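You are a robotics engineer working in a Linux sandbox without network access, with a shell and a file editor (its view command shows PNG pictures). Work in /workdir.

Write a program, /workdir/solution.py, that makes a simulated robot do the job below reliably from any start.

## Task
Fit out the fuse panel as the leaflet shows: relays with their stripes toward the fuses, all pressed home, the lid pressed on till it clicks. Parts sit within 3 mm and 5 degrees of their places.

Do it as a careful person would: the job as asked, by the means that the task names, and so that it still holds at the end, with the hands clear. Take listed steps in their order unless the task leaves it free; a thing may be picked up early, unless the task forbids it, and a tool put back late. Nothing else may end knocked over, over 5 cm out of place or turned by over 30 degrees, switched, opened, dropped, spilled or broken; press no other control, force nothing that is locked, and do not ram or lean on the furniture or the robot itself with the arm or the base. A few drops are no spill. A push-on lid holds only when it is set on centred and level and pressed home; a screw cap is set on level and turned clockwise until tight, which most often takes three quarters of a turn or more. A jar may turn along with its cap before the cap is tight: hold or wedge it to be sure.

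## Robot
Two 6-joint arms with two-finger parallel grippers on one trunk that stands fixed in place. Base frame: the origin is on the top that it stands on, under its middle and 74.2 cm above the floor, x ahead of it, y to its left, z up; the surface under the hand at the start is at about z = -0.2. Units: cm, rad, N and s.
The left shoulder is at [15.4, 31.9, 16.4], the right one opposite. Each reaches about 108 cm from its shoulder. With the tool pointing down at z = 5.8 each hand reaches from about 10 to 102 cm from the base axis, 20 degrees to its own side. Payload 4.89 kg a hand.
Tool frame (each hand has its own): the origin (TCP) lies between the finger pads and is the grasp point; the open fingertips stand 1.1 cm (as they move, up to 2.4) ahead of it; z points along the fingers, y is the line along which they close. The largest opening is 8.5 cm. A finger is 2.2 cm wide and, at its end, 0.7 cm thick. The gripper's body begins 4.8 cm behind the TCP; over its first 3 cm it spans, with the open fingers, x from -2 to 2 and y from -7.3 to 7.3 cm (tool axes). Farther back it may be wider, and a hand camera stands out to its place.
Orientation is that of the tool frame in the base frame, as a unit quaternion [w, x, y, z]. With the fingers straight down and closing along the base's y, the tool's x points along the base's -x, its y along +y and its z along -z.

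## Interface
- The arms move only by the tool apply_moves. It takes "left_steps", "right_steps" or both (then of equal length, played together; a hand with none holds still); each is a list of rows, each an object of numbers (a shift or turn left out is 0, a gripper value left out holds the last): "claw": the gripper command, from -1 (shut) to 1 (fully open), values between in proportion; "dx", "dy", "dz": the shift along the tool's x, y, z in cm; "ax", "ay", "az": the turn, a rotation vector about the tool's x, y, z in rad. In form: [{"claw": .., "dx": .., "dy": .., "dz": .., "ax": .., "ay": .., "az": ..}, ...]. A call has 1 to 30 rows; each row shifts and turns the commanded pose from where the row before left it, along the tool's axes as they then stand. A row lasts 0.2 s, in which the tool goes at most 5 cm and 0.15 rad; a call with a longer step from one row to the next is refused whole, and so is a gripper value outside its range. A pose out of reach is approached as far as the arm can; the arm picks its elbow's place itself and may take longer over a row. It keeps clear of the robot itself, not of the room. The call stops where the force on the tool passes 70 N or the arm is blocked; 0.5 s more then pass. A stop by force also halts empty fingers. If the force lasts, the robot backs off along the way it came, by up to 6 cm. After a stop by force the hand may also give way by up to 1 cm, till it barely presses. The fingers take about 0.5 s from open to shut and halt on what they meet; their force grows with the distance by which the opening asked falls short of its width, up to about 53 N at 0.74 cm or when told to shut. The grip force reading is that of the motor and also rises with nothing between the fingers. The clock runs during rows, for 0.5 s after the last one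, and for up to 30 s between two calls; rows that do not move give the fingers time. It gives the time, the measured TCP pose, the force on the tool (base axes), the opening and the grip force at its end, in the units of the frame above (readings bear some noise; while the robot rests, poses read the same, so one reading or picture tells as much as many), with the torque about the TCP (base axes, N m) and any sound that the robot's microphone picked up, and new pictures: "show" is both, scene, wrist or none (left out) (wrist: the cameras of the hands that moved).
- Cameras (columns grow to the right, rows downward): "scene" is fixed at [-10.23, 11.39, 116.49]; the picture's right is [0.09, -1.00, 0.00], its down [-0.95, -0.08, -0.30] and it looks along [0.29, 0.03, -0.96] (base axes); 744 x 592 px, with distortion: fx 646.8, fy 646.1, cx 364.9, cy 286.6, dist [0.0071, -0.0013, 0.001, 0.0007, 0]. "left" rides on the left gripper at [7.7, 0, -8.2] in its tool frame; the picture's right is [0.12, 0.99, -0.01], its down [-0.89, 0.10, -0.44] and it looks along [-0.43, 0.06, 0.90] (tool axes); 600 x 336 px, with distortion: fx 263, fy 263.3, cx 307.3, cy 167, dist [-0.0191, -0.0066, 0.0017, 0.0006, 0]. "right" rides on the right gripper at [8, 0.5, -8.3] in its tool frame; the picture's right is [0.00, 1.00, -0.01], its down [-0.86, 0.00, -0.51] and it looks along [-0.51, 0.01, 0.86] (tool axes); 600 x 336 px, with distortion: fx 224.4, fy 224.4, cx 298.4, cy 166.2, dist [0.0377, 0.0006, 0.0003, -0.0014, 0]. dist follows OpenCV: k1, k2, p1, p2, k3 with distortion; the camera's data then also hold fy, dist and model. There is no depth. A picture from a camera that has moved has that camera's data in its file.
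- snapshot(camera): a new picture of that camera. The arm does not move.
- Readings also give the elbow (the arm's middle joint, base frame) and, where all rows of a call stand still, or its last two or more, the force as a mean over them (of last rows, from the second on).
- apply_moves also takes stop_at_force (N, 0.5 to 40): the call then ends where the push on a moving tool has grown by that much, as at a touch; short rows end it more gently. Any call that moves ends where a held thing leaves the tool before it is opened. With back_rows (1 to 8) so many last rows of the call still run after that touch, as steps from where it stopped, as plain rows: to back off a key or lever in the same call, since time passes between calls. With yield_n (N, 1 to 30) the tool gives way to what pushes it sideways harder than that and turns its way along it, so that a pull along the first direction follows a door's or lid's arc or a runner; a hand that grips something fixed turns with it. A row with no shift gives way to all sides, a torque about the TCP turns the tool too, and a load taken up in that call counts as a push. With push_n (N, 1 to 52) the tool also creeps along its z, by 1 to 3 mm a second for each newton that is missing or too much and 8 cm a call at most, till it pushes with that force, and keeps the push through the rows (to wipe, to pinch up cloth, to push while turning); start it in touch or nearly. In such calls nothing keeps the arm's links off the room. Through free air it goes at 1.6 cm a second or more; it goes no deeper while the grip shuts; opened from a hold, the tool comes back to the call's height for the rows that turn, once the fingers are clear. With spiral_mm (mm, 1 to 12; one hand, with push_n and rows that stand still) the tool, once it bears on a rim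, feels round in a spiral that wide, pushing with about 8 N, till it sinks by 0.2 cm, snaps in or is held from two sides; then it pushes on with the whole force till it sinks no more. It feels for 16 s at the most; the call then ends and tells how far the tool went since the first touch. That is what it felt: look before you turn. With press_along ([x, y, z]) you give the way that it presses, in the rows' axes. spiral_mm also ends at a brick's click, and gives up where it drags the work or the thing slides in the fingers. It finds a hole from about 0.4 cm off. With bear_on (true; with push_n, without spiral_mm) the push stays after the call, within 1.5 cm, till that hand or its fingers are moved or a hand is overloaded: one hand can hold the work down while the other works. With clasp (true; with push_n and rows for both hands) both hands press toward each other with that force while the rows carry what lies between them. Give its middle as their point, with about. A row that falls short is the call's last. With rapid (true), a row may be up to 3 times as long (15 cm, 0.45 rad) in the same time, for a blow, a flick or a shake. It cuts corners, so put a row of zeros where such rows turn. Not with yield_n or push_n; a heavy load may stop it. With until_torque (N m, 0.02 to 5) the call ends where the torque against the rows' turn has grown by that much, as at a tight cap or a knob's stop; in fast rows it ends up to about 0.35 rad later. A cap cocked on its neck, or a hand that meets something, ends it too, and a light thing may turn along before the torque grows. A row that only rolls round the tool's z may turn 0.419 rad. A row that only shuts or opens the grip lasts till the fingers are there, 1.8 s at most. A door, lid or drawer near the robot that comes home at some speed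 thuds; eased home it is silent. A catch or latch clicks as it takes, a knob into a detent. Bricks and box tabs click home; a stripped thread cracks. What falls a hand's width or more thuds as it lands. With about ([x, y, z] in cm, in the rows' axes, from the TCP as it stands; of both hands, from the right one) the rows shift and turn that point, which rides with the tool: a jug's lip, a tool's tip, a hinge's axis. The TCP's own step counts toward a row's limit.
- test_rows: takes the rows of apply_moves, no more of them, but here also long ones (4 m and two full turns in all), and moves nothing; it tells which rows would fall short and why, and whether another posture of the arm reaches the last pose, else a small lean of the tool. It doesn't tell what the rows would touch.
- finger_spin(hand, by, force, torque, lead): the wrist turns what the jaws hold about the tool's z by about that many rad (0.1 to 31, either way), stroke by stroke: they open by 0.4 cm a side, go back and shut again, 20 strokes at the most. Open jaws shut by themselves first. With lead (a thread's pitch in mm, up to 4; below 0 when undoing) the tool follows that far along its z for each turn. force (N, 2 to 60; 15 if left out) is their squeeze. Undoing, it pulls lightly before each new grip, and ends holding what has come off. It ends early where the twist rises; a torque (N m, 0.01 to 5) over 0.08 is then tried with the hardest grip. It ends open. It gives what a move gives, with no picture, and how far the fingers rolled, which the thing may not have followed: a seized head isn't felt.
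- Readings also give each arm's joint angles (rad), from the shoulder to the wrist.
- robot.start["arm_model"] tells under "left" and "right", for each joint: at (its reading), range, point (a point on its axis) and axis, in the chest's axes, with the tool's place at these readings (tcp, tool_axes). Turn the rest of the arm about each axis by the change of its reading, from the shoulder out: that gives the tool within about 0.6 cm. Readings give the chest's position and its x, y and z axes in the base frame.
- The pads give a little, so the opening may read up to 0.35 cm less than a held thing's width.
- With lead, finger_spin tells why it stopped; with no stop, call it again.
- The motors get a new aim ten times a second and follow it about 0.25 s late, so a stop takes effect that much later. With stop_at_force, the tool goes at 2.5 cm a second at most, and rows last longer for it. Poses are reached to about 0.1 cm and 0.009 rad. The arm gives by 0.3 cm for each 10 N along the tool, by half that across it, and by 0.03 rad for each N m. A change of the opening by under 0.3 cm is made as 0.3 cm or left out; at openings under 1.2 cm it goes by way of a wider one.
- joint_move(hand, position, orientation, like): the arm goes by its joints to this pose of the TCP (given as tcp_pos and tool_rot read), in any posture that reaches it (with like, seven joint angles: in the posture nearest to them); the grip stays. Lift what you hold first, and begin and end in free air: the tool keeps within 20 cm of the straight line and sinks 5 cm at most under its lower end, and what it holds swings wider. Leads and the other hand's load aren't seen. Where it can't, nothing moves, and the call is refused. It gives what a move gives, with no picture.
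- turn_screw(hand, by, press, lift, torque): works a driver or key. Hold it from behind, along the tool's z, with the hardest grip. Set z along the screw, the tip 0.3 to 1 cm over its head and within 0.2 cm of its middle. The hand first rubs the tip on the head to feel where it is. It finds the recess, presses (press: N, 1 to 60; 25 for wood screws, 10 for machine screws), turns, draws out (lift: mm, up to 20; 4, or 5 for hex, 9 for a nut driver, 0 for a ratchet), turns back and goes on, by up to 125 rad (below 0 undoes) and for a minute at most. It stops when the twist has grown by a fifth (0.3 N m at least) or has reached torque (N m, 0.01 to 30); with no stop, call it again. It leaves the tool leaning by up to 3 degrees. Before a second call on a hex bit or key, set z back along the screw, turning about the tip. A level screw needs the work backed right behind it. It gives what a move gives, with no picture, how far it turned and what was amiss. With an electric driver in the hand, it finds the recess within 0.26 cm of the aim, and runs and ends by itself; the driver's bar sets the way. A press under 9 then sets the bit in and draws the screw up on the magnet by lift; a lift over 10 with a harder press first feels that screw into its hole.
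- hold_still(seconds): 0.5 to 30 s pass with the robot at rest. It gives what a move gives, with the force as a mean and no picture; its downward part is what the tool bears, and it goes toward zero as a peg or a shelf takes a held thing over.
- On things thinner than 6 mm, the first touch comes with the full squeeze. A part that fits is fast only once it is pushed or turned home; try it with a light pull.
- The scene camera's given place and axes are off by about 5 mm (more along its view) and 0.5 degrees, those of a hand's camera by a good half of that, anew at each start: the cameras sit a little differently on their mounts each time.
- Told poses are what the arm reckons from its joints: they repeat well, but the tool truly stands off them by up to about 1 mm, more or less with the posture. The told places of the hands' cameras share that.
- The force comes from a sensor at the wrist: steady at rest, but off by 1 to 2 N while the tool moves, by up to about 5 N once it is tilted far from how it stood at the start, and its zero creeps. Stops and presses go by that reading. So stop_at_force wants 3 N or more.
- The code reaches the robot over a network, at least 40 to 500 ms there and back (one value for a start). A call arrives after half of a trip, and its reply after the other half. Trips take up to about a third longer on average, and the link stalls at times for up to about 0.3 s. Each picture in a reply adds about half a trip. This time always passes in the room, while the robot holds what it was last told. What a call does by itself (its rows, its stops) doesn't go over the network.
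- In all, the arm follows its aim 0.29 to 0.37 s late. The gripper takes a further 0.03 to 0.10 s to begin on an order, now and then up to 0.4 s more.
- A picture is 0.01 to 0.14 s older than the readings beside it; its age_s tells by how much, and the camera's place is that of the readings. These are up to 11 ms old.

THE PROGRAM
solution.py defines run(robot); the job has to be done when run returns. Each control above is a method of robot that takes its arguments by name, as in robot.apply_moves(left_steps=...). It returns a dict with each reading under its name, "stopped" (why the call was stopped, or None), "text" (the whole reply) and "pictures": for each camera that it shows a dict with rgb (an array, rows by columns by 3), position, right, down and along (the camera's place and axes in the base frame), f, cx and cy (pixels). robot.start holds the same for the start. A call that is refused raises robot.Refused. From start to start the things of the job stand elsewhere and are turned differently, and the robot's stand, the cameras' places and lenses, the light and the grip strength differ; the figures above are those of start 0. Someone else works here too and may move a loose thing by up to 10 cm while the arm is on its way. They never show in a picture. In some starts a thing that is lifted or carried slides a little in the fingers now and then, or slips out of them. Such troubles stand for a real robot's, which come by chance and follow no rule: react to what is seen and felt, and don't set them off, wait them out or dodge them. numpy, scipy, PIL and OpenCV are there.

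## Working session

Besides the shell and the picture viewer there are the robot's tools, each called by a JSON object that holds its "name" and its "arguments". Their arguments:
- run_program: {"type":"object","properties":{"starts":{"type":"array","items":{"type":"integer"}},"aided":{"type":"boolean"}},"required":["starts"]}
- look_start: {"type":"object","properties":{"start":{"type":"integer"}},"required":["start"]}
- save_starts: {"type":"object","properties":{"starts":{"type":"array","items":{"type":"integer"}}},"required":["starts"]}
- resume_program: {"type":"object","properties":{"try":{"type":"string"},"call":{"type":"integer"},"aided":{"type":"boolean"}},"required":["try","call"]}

Start 0 reads:
time: 0.0
left_tcp_pos: [47.22, 62.32, 28.09]
left_tool_rot: [0.0, 0.001, 1.0, 0.0]
left_force: [0.0, 0.0, 0.0]
left_wrist_torque: [0.0, 0.0, 0.0]
left_gripper_width: 8.53
left_finger_force: 0.0
left_joint angles: [-0.754, -0.112, 0.0, 1.845, 1.733, 1.571, -0.754]
left_elbow: [2.99, 38.3, 58.59]
right_tcp_pos: [47.45, 1.75, 29.81]
right_tool_rot: [0.0, 0.001, 1.0, 0.0]
right_force: [0.0, 0.0, 0.0]
right_wrist_torque: [0.0, 0.0, 0.0]
right_gripper_width: 8.53
right_finger_force: 0.1
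right_joint angles: [0.588, 0.232, 0.0, 1.435, 1.667, 1.571, 0.59]
right_elbow: [13.7, -35.99, 57.82]
chest position: [-0.01, 0.0, 16.39]
chest axes: [[1.0, 0.0, 0.0], [0.0, 1.0, 0.0], [0.0, 0.0, 1.0]]
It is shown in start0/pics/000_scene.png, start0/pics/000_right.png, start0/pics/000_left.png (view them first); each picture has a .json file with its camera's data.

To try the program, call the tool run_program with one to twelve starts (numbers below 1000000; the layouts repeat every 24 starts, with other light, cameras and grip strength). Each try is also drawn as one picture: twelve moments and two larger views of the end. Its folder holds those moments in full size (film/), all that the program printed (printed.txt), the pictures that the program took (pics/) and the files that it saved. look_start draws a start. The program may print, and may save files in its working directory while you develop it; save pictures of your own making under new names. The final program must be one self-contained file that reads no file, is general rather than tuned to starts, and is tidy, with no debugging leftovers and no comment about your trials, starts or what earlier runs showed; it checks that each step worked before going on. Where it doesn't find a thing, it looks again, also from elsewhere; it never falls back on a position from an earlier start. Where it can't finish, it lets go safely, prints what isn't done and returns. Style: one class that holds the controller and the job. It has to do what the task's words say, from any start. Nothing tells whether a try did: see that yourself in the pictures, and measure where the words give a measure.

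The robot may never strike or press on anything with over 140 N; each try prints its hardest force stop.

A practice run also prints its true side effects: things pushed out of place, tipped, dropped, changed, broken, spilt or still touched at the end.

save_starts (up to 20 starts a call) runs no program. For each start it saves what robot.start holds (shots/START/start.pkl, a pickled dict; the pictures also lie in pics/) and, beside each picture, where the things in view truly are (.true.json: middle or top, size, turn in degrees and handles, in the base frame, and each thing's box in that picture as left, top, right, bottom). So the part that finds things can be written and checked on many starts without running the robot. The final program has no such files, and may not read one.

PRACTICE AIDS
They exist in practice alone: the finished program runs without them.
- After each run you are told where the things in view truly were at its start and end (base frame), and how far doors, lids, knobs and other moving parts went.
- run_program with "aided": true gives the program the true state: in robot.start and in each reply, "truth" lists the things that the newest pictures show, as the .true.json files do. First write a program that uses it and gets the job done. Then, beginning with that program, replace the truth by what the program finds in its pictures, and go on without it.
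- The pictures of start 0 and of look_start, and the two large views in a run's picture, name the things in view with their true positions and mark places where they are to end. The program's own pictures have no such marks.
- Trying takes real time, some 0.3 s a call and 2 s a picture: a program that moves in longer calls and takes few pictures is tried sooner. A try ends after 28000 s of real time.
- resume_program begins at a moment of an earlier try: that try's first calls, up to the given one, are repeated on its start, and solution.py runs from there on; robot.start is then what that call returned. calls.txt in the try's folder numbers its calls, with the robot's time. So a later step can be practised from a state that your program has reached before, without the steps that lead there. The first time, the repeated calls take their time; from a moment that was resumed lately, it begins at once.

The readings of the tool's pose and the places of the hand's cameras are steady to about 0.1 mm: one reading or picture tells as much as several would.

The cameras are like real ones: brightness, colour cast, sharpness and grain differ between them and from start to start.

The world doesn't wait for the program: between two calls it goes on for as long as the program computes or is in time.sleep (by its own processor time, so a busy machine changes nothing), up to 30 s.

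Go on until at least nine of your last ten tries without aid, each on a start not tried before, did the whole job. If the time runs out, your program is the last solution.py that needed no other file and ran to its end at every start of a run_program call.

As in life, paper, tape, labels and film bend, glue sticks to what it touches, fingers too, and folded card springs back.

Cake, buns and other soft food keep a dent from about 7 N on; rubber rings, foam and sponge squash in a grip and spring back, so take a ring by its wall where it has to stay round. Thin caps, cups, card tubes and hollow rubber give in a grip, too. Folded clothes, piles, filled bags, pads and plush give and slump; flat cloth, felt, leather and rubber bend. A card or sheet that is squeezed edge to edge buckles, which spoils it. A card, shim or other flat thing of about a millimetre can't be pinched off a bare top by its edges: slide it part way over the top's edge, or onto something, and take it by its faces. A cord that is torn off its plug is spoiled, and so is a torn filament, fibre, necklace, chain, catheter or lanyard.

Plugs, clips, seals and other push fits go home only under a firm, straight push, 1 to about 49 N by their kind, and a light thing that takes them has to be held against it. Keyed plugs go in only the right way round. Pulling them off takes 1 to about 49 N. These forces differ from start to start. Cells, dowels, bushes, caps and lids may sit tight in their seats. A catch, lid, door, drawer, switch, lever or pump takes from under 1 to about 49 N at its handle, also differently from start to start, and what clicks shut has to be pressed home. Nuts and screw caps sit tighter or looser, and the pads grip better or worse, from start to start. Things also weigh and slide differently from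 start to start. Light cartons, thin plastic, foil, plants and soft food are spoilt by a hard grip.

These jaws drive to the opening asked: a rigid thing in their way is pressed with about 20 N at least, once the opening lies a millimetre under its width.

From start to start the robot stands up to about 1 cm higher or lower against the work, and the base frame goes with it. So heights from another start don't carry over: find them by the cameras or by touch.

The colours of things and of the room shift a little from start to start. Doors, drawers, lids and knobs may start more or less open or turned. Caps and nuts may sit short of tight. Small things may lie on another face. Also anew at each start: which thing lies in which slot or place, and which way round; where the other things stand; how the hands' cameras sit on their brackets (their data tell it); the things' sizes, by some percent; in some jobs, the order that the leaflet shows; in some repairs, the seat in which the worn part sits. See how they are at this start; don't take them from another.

```bash
cd /workdir && ls -laR . | head -50 && cat start0/pics/*.json && nproc && python3 -c "import cv2, scipy, numpy; print(cv2.__version__, scipy.__version__, numpy.__version__)"
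```

```text
.:
total 16
drwxr-xr-x  4 agent agent 4096 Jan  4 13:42 .
drwxr-xr-x 22 root  root  4096 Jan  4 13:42 ..
drwxr-xr-x  2 agent agent 4096 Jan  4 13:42 pics
drwxr-xr-x  3 agent agent 4096 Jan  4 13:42 start0

./pics:
total 8
drwxr-xr-x 2 agent agent 4096 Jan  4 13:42 .
drwxr-xr-x 4 agent agent 4096 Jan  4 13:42 ..

./start0:
total 12
drwxr-xr-x 3 agent agent 4096 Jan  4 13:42 .
drwxr-xr-x 4 agent agent 4096 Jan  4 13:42 ..
drwxr-xr-x 2 agent agent 4096 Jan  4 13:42 pics

./start0/pics:
total 1172
drwxr-xr-x 2 agent agent   4096 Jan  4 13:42 .
drwxr-xr-x 3 agent agent   4096 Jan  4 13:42 ..
-rw-r--r-- 1 agent agent    271 Jan  1  1970 000_left.json
-rw-r--r-- 1 agent agent 229259 Jan  1  1970 000_left.png
-rw-r--r-- 1 agent agent    271 Jan  1  1970 000_right.json
-rw-r--r-- 1 agent agent 296323 Jan  1  1970 000_right.png
-rw-r--r-- 1 agent agent    274 Jan  1  1970 000_scene.json
-rw-r--r-- 1 agent agent 650957 Jan  1  1970 000_scene.png
{"position": [39.56, 62.42, 36.4], "right": [-0.1178, 0.993, 0.0136], "down": [0.8947, 0.1002, 0.4354], "along": [0.431, 0.0634, -0.9002], "f": 263.0, "cx": 307.3, "cy": 167.0, "fy": 263.3, "dist": [-0.0191, -0.0066, 0.0017, 0.0006, 0], "model": "radial", "age_s": 0.032}{"position": [39.41, 2.1, 38.16], "right": [-0.0007, 0.9999, 0.0118], "down": [0.8623, -0.0054, 0.5064], "along": [0.5064, 0.0105, -0.8622], "f": 224.4, "cx": 298.4, "cy": 166.2, "fy": 224.4, "dist": [0.0377, 0.0006, 0.0003, -0.0014, 0], "model": "radial", "age_s": 0.04}{"position": [-10.23, 11.39, 116.49], "right": [0.0871, -0.9962, 0.0], "down": [-0.9517, -0.0832, -0.2957], "along": [0.2946, 0.0257, -0.9553], "f": 646.8, "cx": 364.9, "cy": 286.6, "fy": 646.1, "dist": [0.0071, -0.0013, 0.001, 0.0007, 0], "model": "radial", "age_s": 0.087}2
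4.12.0 1.16.1 2.3.5
```

View /workdir/start0/pics/000_scene.png

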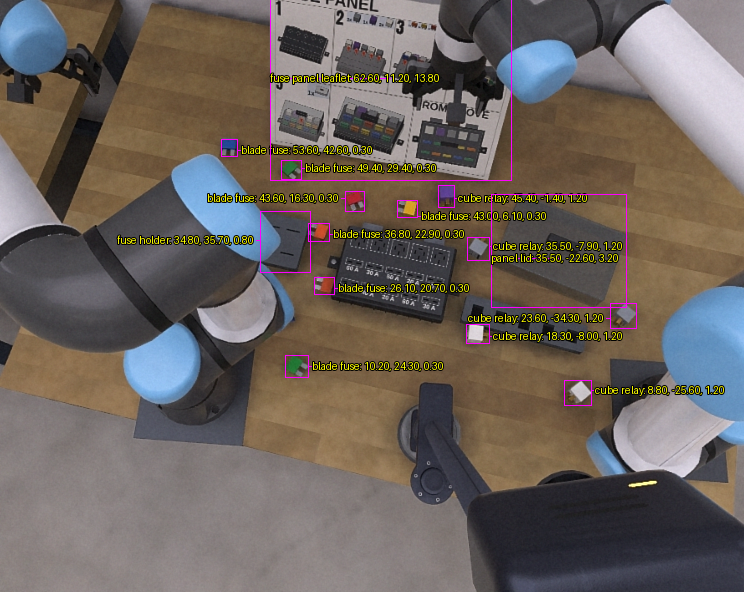

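View /workdir/start0/pics/000_right.png

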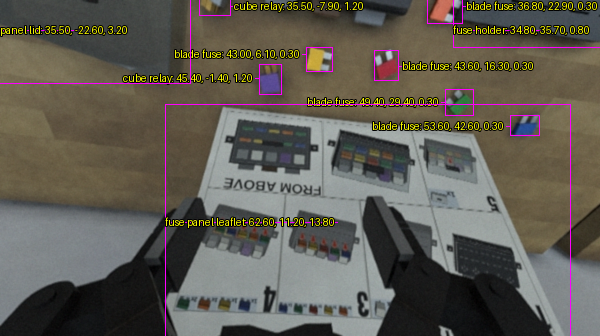

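View /workdir/start0/pics/000_left.png

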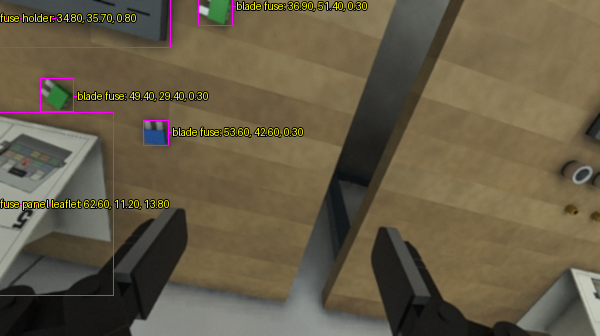

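{"name": "save_starts", "arguments": {"starts": [0,1,2,3,4,5,6,7,8,9,10,11]}}

```text
shots/0: start.pkl, pics/000_scene.true.json, pics/000_right.true.json, pics/000_left.true.json
shots/1: start.pkl, pics/000_scene.true.json, pics/000_right.true.json, pics/000_left.true.json
shots/2: start.pkl, pics/000_scene.true.json, pics/000_right.true.json, pics/000_left.true.json
shots/3: start.pkl, pics/000_scene.true.json, pics/000_right.true.json, pics/000_left.true.json
shots/4: start.pkl, pics/000_scene.true.json, pics/000_right.true.json, pics/000_left.true.json
shots/5: start.pkl, pics/000_scene.true.json, pics/000_right.true.json, pics/000_left.true.json
shots/6: start.pkl, pics/000_scene.true.json, pics/000_right.true.json, pics/000_left.true.json
shots/7: start.pkl, pics/000_scene.true.json, pics/000_right.true.json, pics/000_left.true.json
shots/8: start.pkl, pics/000_scene.true.json, pics/000_right.true.json, pics/000_left.true.json
shots/9: start.pkl, pics/000_scene.true.json, pics/000_right.true.json, pics/000_left.true.json
shots/10: start.pkl, pics/000_scene.true.json, pics/000_right.true.json, pics/000_left.true.json
shots/11: start.pkl, pics/000_scene.true.json, pics/000_right.true.json, pics/000_left.true.json
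```

```bash
cd /workdir && ls -R shots/0 && cat shots/0/pics/000_scene.true.json && python3 -c "
import pickle
d=pickle.load(open('shots/0/start.pkl','rb'))
for k,v in d.items():
    if k=='pictures':
        for c,p in v.items(): print(c,{a:(b if a!='rgb' else b.shape) for a,b in p.items()})
    else: print(k,repr(v))
"
```

```text
shots/0:
pics
start.pkl

shots/0/pics:
000_left.json
000_left.png
000_left.true.json
000_right.json
000_right.png
000_right.true.json
000_scene.json
000_scene.png
000_scene.true.json
{"time_s": 0.0, "things": [{"name": "blade fuse", "centre": [43.0, 6.1, 0.3], "size": [2.9, 0.9, 3.4], "yaw": -10.0, "tilt": 90, "foot_top_z": [-0.2, 0.7], "box": [397, 200, 417, 217]}, {"name": "blade fuse", "centre": [49.4, 29.4, 0.3], "size": [2.9, 0.9, 3.4], "yaw": 141.0, "tilt": 90, "foot_top_z": [-0.2, 0.7], "box": [281, 160, 301, 179]}, {"name": "blade fuse", "centre": [10.2, 24.3, 0.3], "size": [2.9, 0.9, 3.4], "yaw": 152.0, "tilt": 90, "foot_top_z": [-0.2, 0.7], "box": [285, 355, 308, 377]}, {"name": "blade fuse", "centre": [36.9, 51.4, 0.3], "size": [2.9, 0.9, 3.4], "yaw": 166.0, "tilt": 90, "foot_top_z": [-0.2, 0.7]}, {"name": "blade fuse", "centre": [36.8, 22.9, 0.3], "size": [2.9, 0.9, 3.4], "yaw": -14.0, "tilt": 90, "foot_top_z": [-0.2, 0.7], "box": [308, 223, 329, 241]}, {"name": "blade fuse", "centre": [26.1, 20.7, 0.3], "size": [2.9, 0.9, 3.4], "yaw": -10.0, "tilt": 90, "foot_top_z": [-0.2, 0.7], "box": [314, 277, 334, 294]}, {"name": "blade fuse", "centre": [43.6, 16.3, 0.3], "size": [2.9, 0.9, 3.4], "yaw": 116.0, "tilt": 90, "foot_top_z": [-0.2, 0.7], "box": [345, 191, 364, 211]}, {"name": "blade fuse", "centre": [53.6, 42.6, 0.3], "size": [2.9, 0.9, 3.4], "yaw": 92.0, "tilt": 90, "foot_top_z": [-0.2, 0.7], "box": [221, 139, 237, 156]}, {"name":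 "cube relay", "centre": [8.8, -25.6, 1.2], "size": [2.8, 2.8, 3.7], "yaw": 131.0, "tilt": 90, "foot_top_z": [-0.2, 2.6], "box": [564, 380, 591, 405]}, {"name": "cube relay", "centre": [18.3, -8.0, 1.2], "size": [2.8, 2.8, 3.7], "yaw": 48.0, "tilt": 90, "foot_top_z": [-0.2, 2.6], "box": [466, 324, 489, 343]}, {"name": "cube relay", "centre": [45.4, -1.4, 1.2], "size": [2.8, 2.8, 3.7], "yaw": -173.0, "tilt": 90, "foot_top_z": [-0.2, 2.6], "box": [438, 185, 454, 207]}, {"name": "cube relay", "centre": [35.5, -7.9, 1.2], "size": [2.8, 2.8, 3.7], "yaw": -29.0, "tilt": 90, "foot_top_z": [-0.2, 2.6], "box": [467, 237, 489, 260]}, {"name": "cube relay", "centre": [23.6, -34.3, 1.2], "size": [2.8, 2.8, 3.7], "yaw": 140.0, "tilt": 90, "foot_top_z": [-0.2, 2.6], "box": [610, 303, 636, 328]}, {"name": "panel lid", "centre": [35.5, -22.6, 3.2], "size": [20.8, 14.2, 6.8], "yaw": 70.0, "tilt": 0, "foot_top_z": [-0.2, 6.6], "box": [491, 194, 626, 307]}, {"name": "fuse panel leaflet", "centre": [62.6, 11.2, 13.8], "size": [44.1, 20.2, 27.9], "yaw": -97.0, "tilt": 0, "foot_top_z": [-0.2, 27.7], "box": [270, -21, 511, 180]}, {"name": "fuse holder", "centre": [34.8, 35.7, 0.8], "size": [20.9, 10.0, 2.0], "yaw": -99.0, "tilt": 0, "foot_top_z": [-0.2, 1.8], "box": [260, 211, 310, 272]}]}stopped None
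text 'time: 0.0\nleft_tcp_pos: [47.22, 62.32, 28.09]\nleft_tool_rot: [0.0, 0.001, 1.0, 0.0]\nleft_force: [0.0, 0.0, 0.0]\nleft_wrist_torque: [0.0, 0.0, 0.0]\nleft_gripper_width: 8.53\nleft_finger_force: 0.0\nleft_joint angles: [-0.754, -0.112, 0.0, 1.845, 1.733, 1.571, -0.754]\nleft_elbow: [2.99, 38.3, 58.59]\nright_tcp_pos: [47.45, 1.75, 29.81]\nright_tool_rot: [0.0, 0.001, 1.0, 0.0]\nright_force: [0.0, 0.0, 0.0]\nright_wrist_torque: [0.0, 0.0, 0.0]\nright_gripper_width: 8.53\nright_finger_force: 0.1\nright_joint angles: [0.588, 0.232, 0.0, 1.435, 1.667, 1.571, 0.59]\nright_elbow: [13.7, -35.99, 57.82]\nchest position: [-0.01, 0.0, 16.39]\nchest axes: [[1.0, 0.0, 0.0], [0.0, 1.0, 0.0], [0.0, 0.0, 1.0]]'
time 0.0
left_tcp_pos [47.22, 62.32, 28.09]
left_tool_rot [0.0, 0.001, 1.0, 0.0]
left_force [0.0, 0.0, 0.0]
left_wrist_torque [0.0, 0.0, 0.0]
left_gripper_width 8.53
left_finger_force 0.0
left_joint angles [-0.754, -0.112, 0.0, 1.845, 1.733, 1.571, -0.754]
left_elbow [2.99, 38.3, 58.59]
right_tcp_pos [47.45, 1.75, 29.81]
right_tool_rot [0.0, 0.001, 1.0, 0.0]
right_force [0.0, 0.0, 0.0]
right_wrist_torque [0.0, 0.0, 0.0]
right_gripper_width 8.53
right_finger_force 0.1
right_joint angles [0.588, 0.232, 0.0, 1.435, 1.667, 1.571, 0.59]
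right_elbow [13.7, -35.99, 57.82]
chest position [-0.01, 0.0, 16.39]
chest axes [[1.0, 0.0, 0.0], [0.0, 1.0, 0.0], [0.0, 0.0, 1.0]]
scene {'position': array([-10.23,  11.39, 116.49]), 'right': array([ 0.0871, -0.9962,  0.    ]), 'down': array([-0.9517, -0.0832, -0.2957]), 'along': array([ 0.2946,  0.0257, -0.9553]), 'f': 646.8, 'cx': 364.9, 'cy': 286.6, 'fy': 646.1, 'dist': array([ 0.0071, -0.0013,  0.001 ,  0.0007,  0.    ]), 'model': 'radial', 'age_s': 0.087, 'rgb': (592, 744, 3)}
right {'position': array([39.41,  2.1 , 38.16]), 'right': array([-7.000e-04,  9.999e-01,  1.180e-02]), 'down': array([ 0.8623, -0.0054,  0.5064]), 'along': array([ 0.5064,  0.0105, -0.8622]), 'f': 224.4, 'cx': 298.4, 'cy': 166.2, 'fy': 224.4, 'dist': array([ 0.0377,  0.0006,  0.0003, -0.0014,  0.    ]), 'model': 'radial', 'age_s': 0.04, 'rgb': (336, 600, 3)}
left {'position': array([39.56, 62.42, 36.4 ]), 'right': array([-0.1178,  0.993 ,  0.0136]), 'down': array([0.8947, 0.1002, 0.4354]), 'along': array([ 0.431 ,  0.0634, -0.9002]), 'f': 263.0, 'cx': 307.3, 'cy': 167.0, 'fy': 263.3, 'dist': array([-0.0191, -0.0066,  0.0017,  0.0006,  0.    ]), 'model': 'radial', 'age_s': 0.032, 'rgb': (336, 600, 3)}
arm_model {'left': {'at': [-0.75346, -0.11118, 0.0, 1.84446, 1.73294, 1.57149, -0.75468], 'range': [[-2.96706, 2.96706], [-1.65806, 1.95477], [0.0, 0.0], [0.03491, 2.86234], [-1.15192, 4.76475], [-2.96706, 2.96706], [-3.05433, 3.05433]], 'point': [[6.0, 42.0, 0.0], [15.44, 31.94, 0.0], [15.44, 31.94, 0.0], [3.04, 38.26, 42.24], [31.25, 64.73, 35.9], [39.94, 55.47, 35.9], [47.23, 62.31, 25.9]], 'axis': [[0.0, 0.0, -1.0], [-0.6842, 0.7293, 0.0], [0.0, 0.0, 0.0], [-0.6842, 0.7293, 0.0], [0.6842, -0.7293, 0.0], [0.7293, 0.6842, -0.0002], [0.0007, -0.0003, 1.0]], 'slides': [False, False, False, False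, False, False, False], 'tcp': [47.22, 62.32, 11.7], 'tool_axes': [[-1.0, 0.0011, 0.0007], [0.0011, 1.0, 0.0003], [-0.0007, 0.0003, -1.0]]}, 'right': {'at': [0.58853, 0.23161, 0.0, 1.43536, 1.66714, 1.57115, 0.58992], 'range': [[-2.96706, 2.96706], [-1.65806, 1.95477], [0.0, 0.0], [0.03491, 2.86234], [-1.15192, 4.76475], [-2.96706, 2.96706], [-3.05433, 3.05433]], 'point': [[6.0, -42.0, 0.0], [-1.66, -30.52, 0.0], [-1.66, -30.52, 0.0], [13.73, -36.0, 41.37], [46.18, -14.34, 37.61], [39.13, -3.78, 37.61], [47.45, 1.77, 27.61]], 'axis': [[0.0, 0.0, 1.0], [-0.5551, 0.8318, 0.0], [0.0, 0.0, 0.0], [-0.5551, 0.8318, 0.0], [0.5551, -0.8318, 0.0], [-0.8318, -0.5551, -0.0002], [0.0003, -0.0001, -1.0]], 'slides': [False, False, False, False, False, False, False], 'tcp': [47.46, 1.77, 13.4], 'tool_axes': [[-1.0, 0.0014, -0.0003], [0.0014, 1.0, -0.0001], [0.0003, -0.0001, -1.0]]}}
```

{"name": "save_starts", "arguments": {"starts": [12,13,14,15]}}

```text
shots/12: start.pkl, pics/000_scene.true.json, pics/000_right.true.json, pics/000_left.true.json
shots/13: start.pkl, pics/000_scene.true.json, pics/000_right.true.json, pics/000_left.true.json
shots/14: start.pkl, pics/000_scene.true.json, pics/000_right.true.json, pics/000_left.true.json
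shots/15: start.pkl, 
```

{"name": "save_starts", "arguments": {"starts": [15,16,17,18,19,20,21,22,23]}}

```text
shots/15: start.pkl, 
shots/16: start.pkl, pics/000_scene.true.json, pics/000_right.true.json, pics/000_left.true.json
shots/17: start.pkl, pics/000_scene.true.json, pics/000_right.true.json, pics/000_left.true.json
shots/18: start.pkl, pics/000_scene.true.json, pics/000_right.true.json, pics/000_left.true.json
shots/19: start.pkl, pics/000_scene.true.json, pics/000_right.true.json, pics/000_left.true.json
shots/20: start.pkl, pics/000_scene.true.json, pics/000_right.true.json, pics/000_left.true.json
shots/21: start.pkl, pics/000_scene.true.json, pics/000_right.true.json, pics/000_left.true.json
shots/22: start.pkl, pics/000_scene.true.json, pics/000_right.true.json, pics/000_left.true.json
shots/23: start.pkl, pics/000_scene.true.json, pics/000_right.true.json, pics/000_left.true.json
```

```bash
cd /workdir && mkdir -p tmp && python3 -c "
import pickle,cv2,numpy as np
for b in range(0,24,4):
    ims=[]
    for s in range(b,b+4):
        try:
            d=pickle.load(open(f'shots/{s}/start.pkl','rb'))
            im=d['pictures']['scene']['rgb'][:,:,::-1].copy()
            print(s,im.shape,[(k,v['rgb'].shape) for k,v in d['pictures'].items()],d['left_tcp_pos'],d['right_tcp_pos'],d['pictures']['scene']['position'],d['chest position'])
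        except Exception as e:
            print(s,e); im=np.zeros((592,744,3),np.uint8)
        im=cv2.resize(im,(744,592))
        cv2.putText(im,str(s),(10,580),0,1,(0,0,255),2)
        ims.append(im)
    cv2.imwrite(f'tmp/sc{b}.png',np.vstack([np.hstack(ims[:2]),np.hstack(ims[2:])]))
"
```

```text
0 (592, 744, 3) [('scene', (592, 744, 3)), ('right', (336, 600, 3)), ('left', (336, 600, 3))] [47.22, 62.32, 28.09] [47.45, 1.75, 29.81] [-10.23  11.39 116.49] [-0.01, 0.0, 16.39]
1 (592, 744, 3) [('scene', (592, 744, 3)), ('right', (336, 600, 3)), ('left', (336, 600, 3))] [54.8, 12.1, 34.89] [52.72, -38.76, 35.21] [  5.06  14.16 105.56] [-0.01, -0.0, 16.4]
2 (592, 744, 3) [('scene', (592, 744, 3)), ('right', (336, 600, 3)), ('left', (336, 600, 3))] [56.96, 21.9, 24.31] [53.5, -16.81, 31.59] [-11.89  -3.16 103.41] [0.01, -0.01, 16.42]
3 (592, 744, 3) [('scene', (592, 744, 3)), ('right', (336, 600, 3)), ('left', (336, 600, 3))] [63.58, 38.76, 26.6] [54.45, -13.54, 25.56] [  0.16 -16.43 111.61] [-0.0, -0.01, 16.37]
4 (592, 744, 3) [('scene', (592, 744, 3)), ('right', (336, 600, 3)), ('left', (336, 600, 3))] [55.64, 7.16, 35.06] [51.52, -36.05, 30.33] [ -0.69   5.79 120.21] [0.0, -0.01, 16.39]
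5 (592, 744, 3) [('scene', (592, 744, 3)), ('right', (336, 600, 3)), ('left', (336, 600, 3))] [64.52, 42.0, 26.53] [55.22, -9.89, 33.44] [ 11.36 -79.68  71.6 ] [-0.01, 0.0, 16.41]
6 (592, 744, 3) [('scene', (592, 744, 3)), ('right', (336, 600, 3)), ('left', (336, 600, 3))] [62.24, 30.1, 27.85] [53.2, -17.86, 28.01] [-14.32  -9.72 133.87] [-0.02, -0.0, 16.4]
7 (592, 744, 3) [('scene', (592, 744, 3)), ('right', (336, 600, 3)), ('left', (336, 600, 3))] [52.17, 61.02, 34.76] [38.72, 2.92, 32.16] [ -8.12   2.88 119.65] [-0.01, -0.01, 16.41]
8 (592, 744, 3) [('scene', (592, 744, 3)), ('right', (336, 600, 3)), ('left', (336, 600, 3))] [55.39, 9.04, 33.35] [58.36, -47.49, 28.45] [-19.33   1.33 142.49] [0.02, -0.01, 16.4]
9 (592, 744, 3) [('scene', (592, 744, 3)), ('right', (336, 600, 3)), ('left', (336, 600, 3))] [53.88, 15.79, 30.79] [51.95, -21.23, 29.2] [ 12.32  10.24 115.34] [0.01, -0.01, 16.41]
10 (592, 744, 3) [('scene', (592, 744, 3)), ('right', (336, 600, 3)), ('left', (336, 600, 3))] [53.05, 29.87, 33.58] [52.79, -19.13, 26.64] [  4.14  12.4  125.  ] [-0.0, -0.0, 16.4]
11 (592, 744, 3) [('scene', (592, 744, 3)), ('right', (336, 600, 3)), ('left', (336, 600, 3))] [65.05, 40.19, 30.32] [53.93, -15.37, 32.13] [ -8.53   6.26 115.  ] [0.0, 0.01, 16.4]
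12 (592, 744, 3) [('scene', (592, 744, 3)), ('right', (336, 600, 3)), ('left', (336, 600, 3))] [59.33, 31.01, 33.26] [55.77, -21.43, 34.19] [ -0.35  -0.53 107.95] [0.02, -0.01, 16.4]
13 (592, 744, 3) [('scene', (592, 744, 3)), ('right', (336, 600, 3)), ('left', (336, 600, 3))] [47.47, 65.48, 31.48] [47.32, 4.13, 30.88] [-10.75  -5.2  115.18] [0.02, 0.01, 16.4]
14 (592, 744, 3) [('scene', (592, 744, 3)), ('right', (336, 600, 3)), ('left', (336, 600, 3))] [55.45, 8.6, 32.6] [61.38, -43.46, 26.79] [  4.15   4.24 111.3 ] [0.0, 0.0, 16.38]
15 (592, 744, 3) [('scene', (592, 744, 3)), ('right', (336, 600, 3)), ('left', (336, 600, 3))] [52.56, 42.58, 31.78] [46.8, -8.08, 35.06] [ -0.62  27.86 113.69] [0.0, -0.0, 16.39]
16 (592, 744, 3) [('scene', (592, 744, 3)), ('right', (336, 600, 3)), ('left', (336, 600, 3))] [50.76, 47.01, 28.22] [55.14, -10.38, 31.86] [-12.56  -5.08 108.06] [0.02, -0.01, 16.4]
17 (592, 744, 3) [('scene', (592, 744, 3)), ('right', (336, 600, 3)), ('left', (336, 600, 3))] [54.58, 46.6, 33.19] [55.64, -7.54, 26.75] [-16.93  16.26 151.28] [-0.0, -0.0, 16.38]
18 (592, 744, 3) [('scene', (592, 744, 3)), ('right', (336, 600, 3)), ('left', (336, 600, 3))] [48.06, 28.99, 33.05] [55.2, -9.88, 25.13] [ 10.14   1.08 112.72] [0.0, -0.02, 16.39]
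19 (592, 744, 3) [('scene', (592, 744, 3)), ('right', (336, 600, 3)), ('left', (336, 600, 3))] [53.64, 27.93, 29.89] [55.25, -9.78, 27.64] [ 10.18  -6.07 113.88] [0.01, 0.02, 16.4]
20 (592, 744, 3) [('scene', (592, 744, 3)), ('right', (336, 600, 3)), ('left', (336, 600, 3))] [46.84, 56.21, 35.06] [47.23, 4.77, 27.07] [ -1.97  -3.46 110.4 ] [-0.01, -0.0, 16.41]
21 (592, 744, 3) [('scene', (592, 744, 3)), ('right', (336, 600, 3)), ('left', (336, 600, 3))] [63.97, 41.99, 25.75] [54.97, -11.46, 26.63] [-10.23   0.89  83.58] [0.0, -0.0, 16.41]
22 (592, 744, 3) [('scene', (592, 744, 3)), ('right', (336, 600, 3)), ('left', (336, 600, 3))] [48.35, 37.1, 33.83] [55.87, -5.28, 32.79] [  8.91 -11.15 110.61] [0.01, -0.0, 16.39]
23 (592, 744, 3) [('scene', (592, 744, 3)), ('right', (336, 600, 3)), ('left', (336, 600, 3))] [49.49, 47.21, 32.96] [55.95, -3.76, 25.16] [ -9.91  -3.51 147.74] [-0.02, 0.01, 16.4]
```

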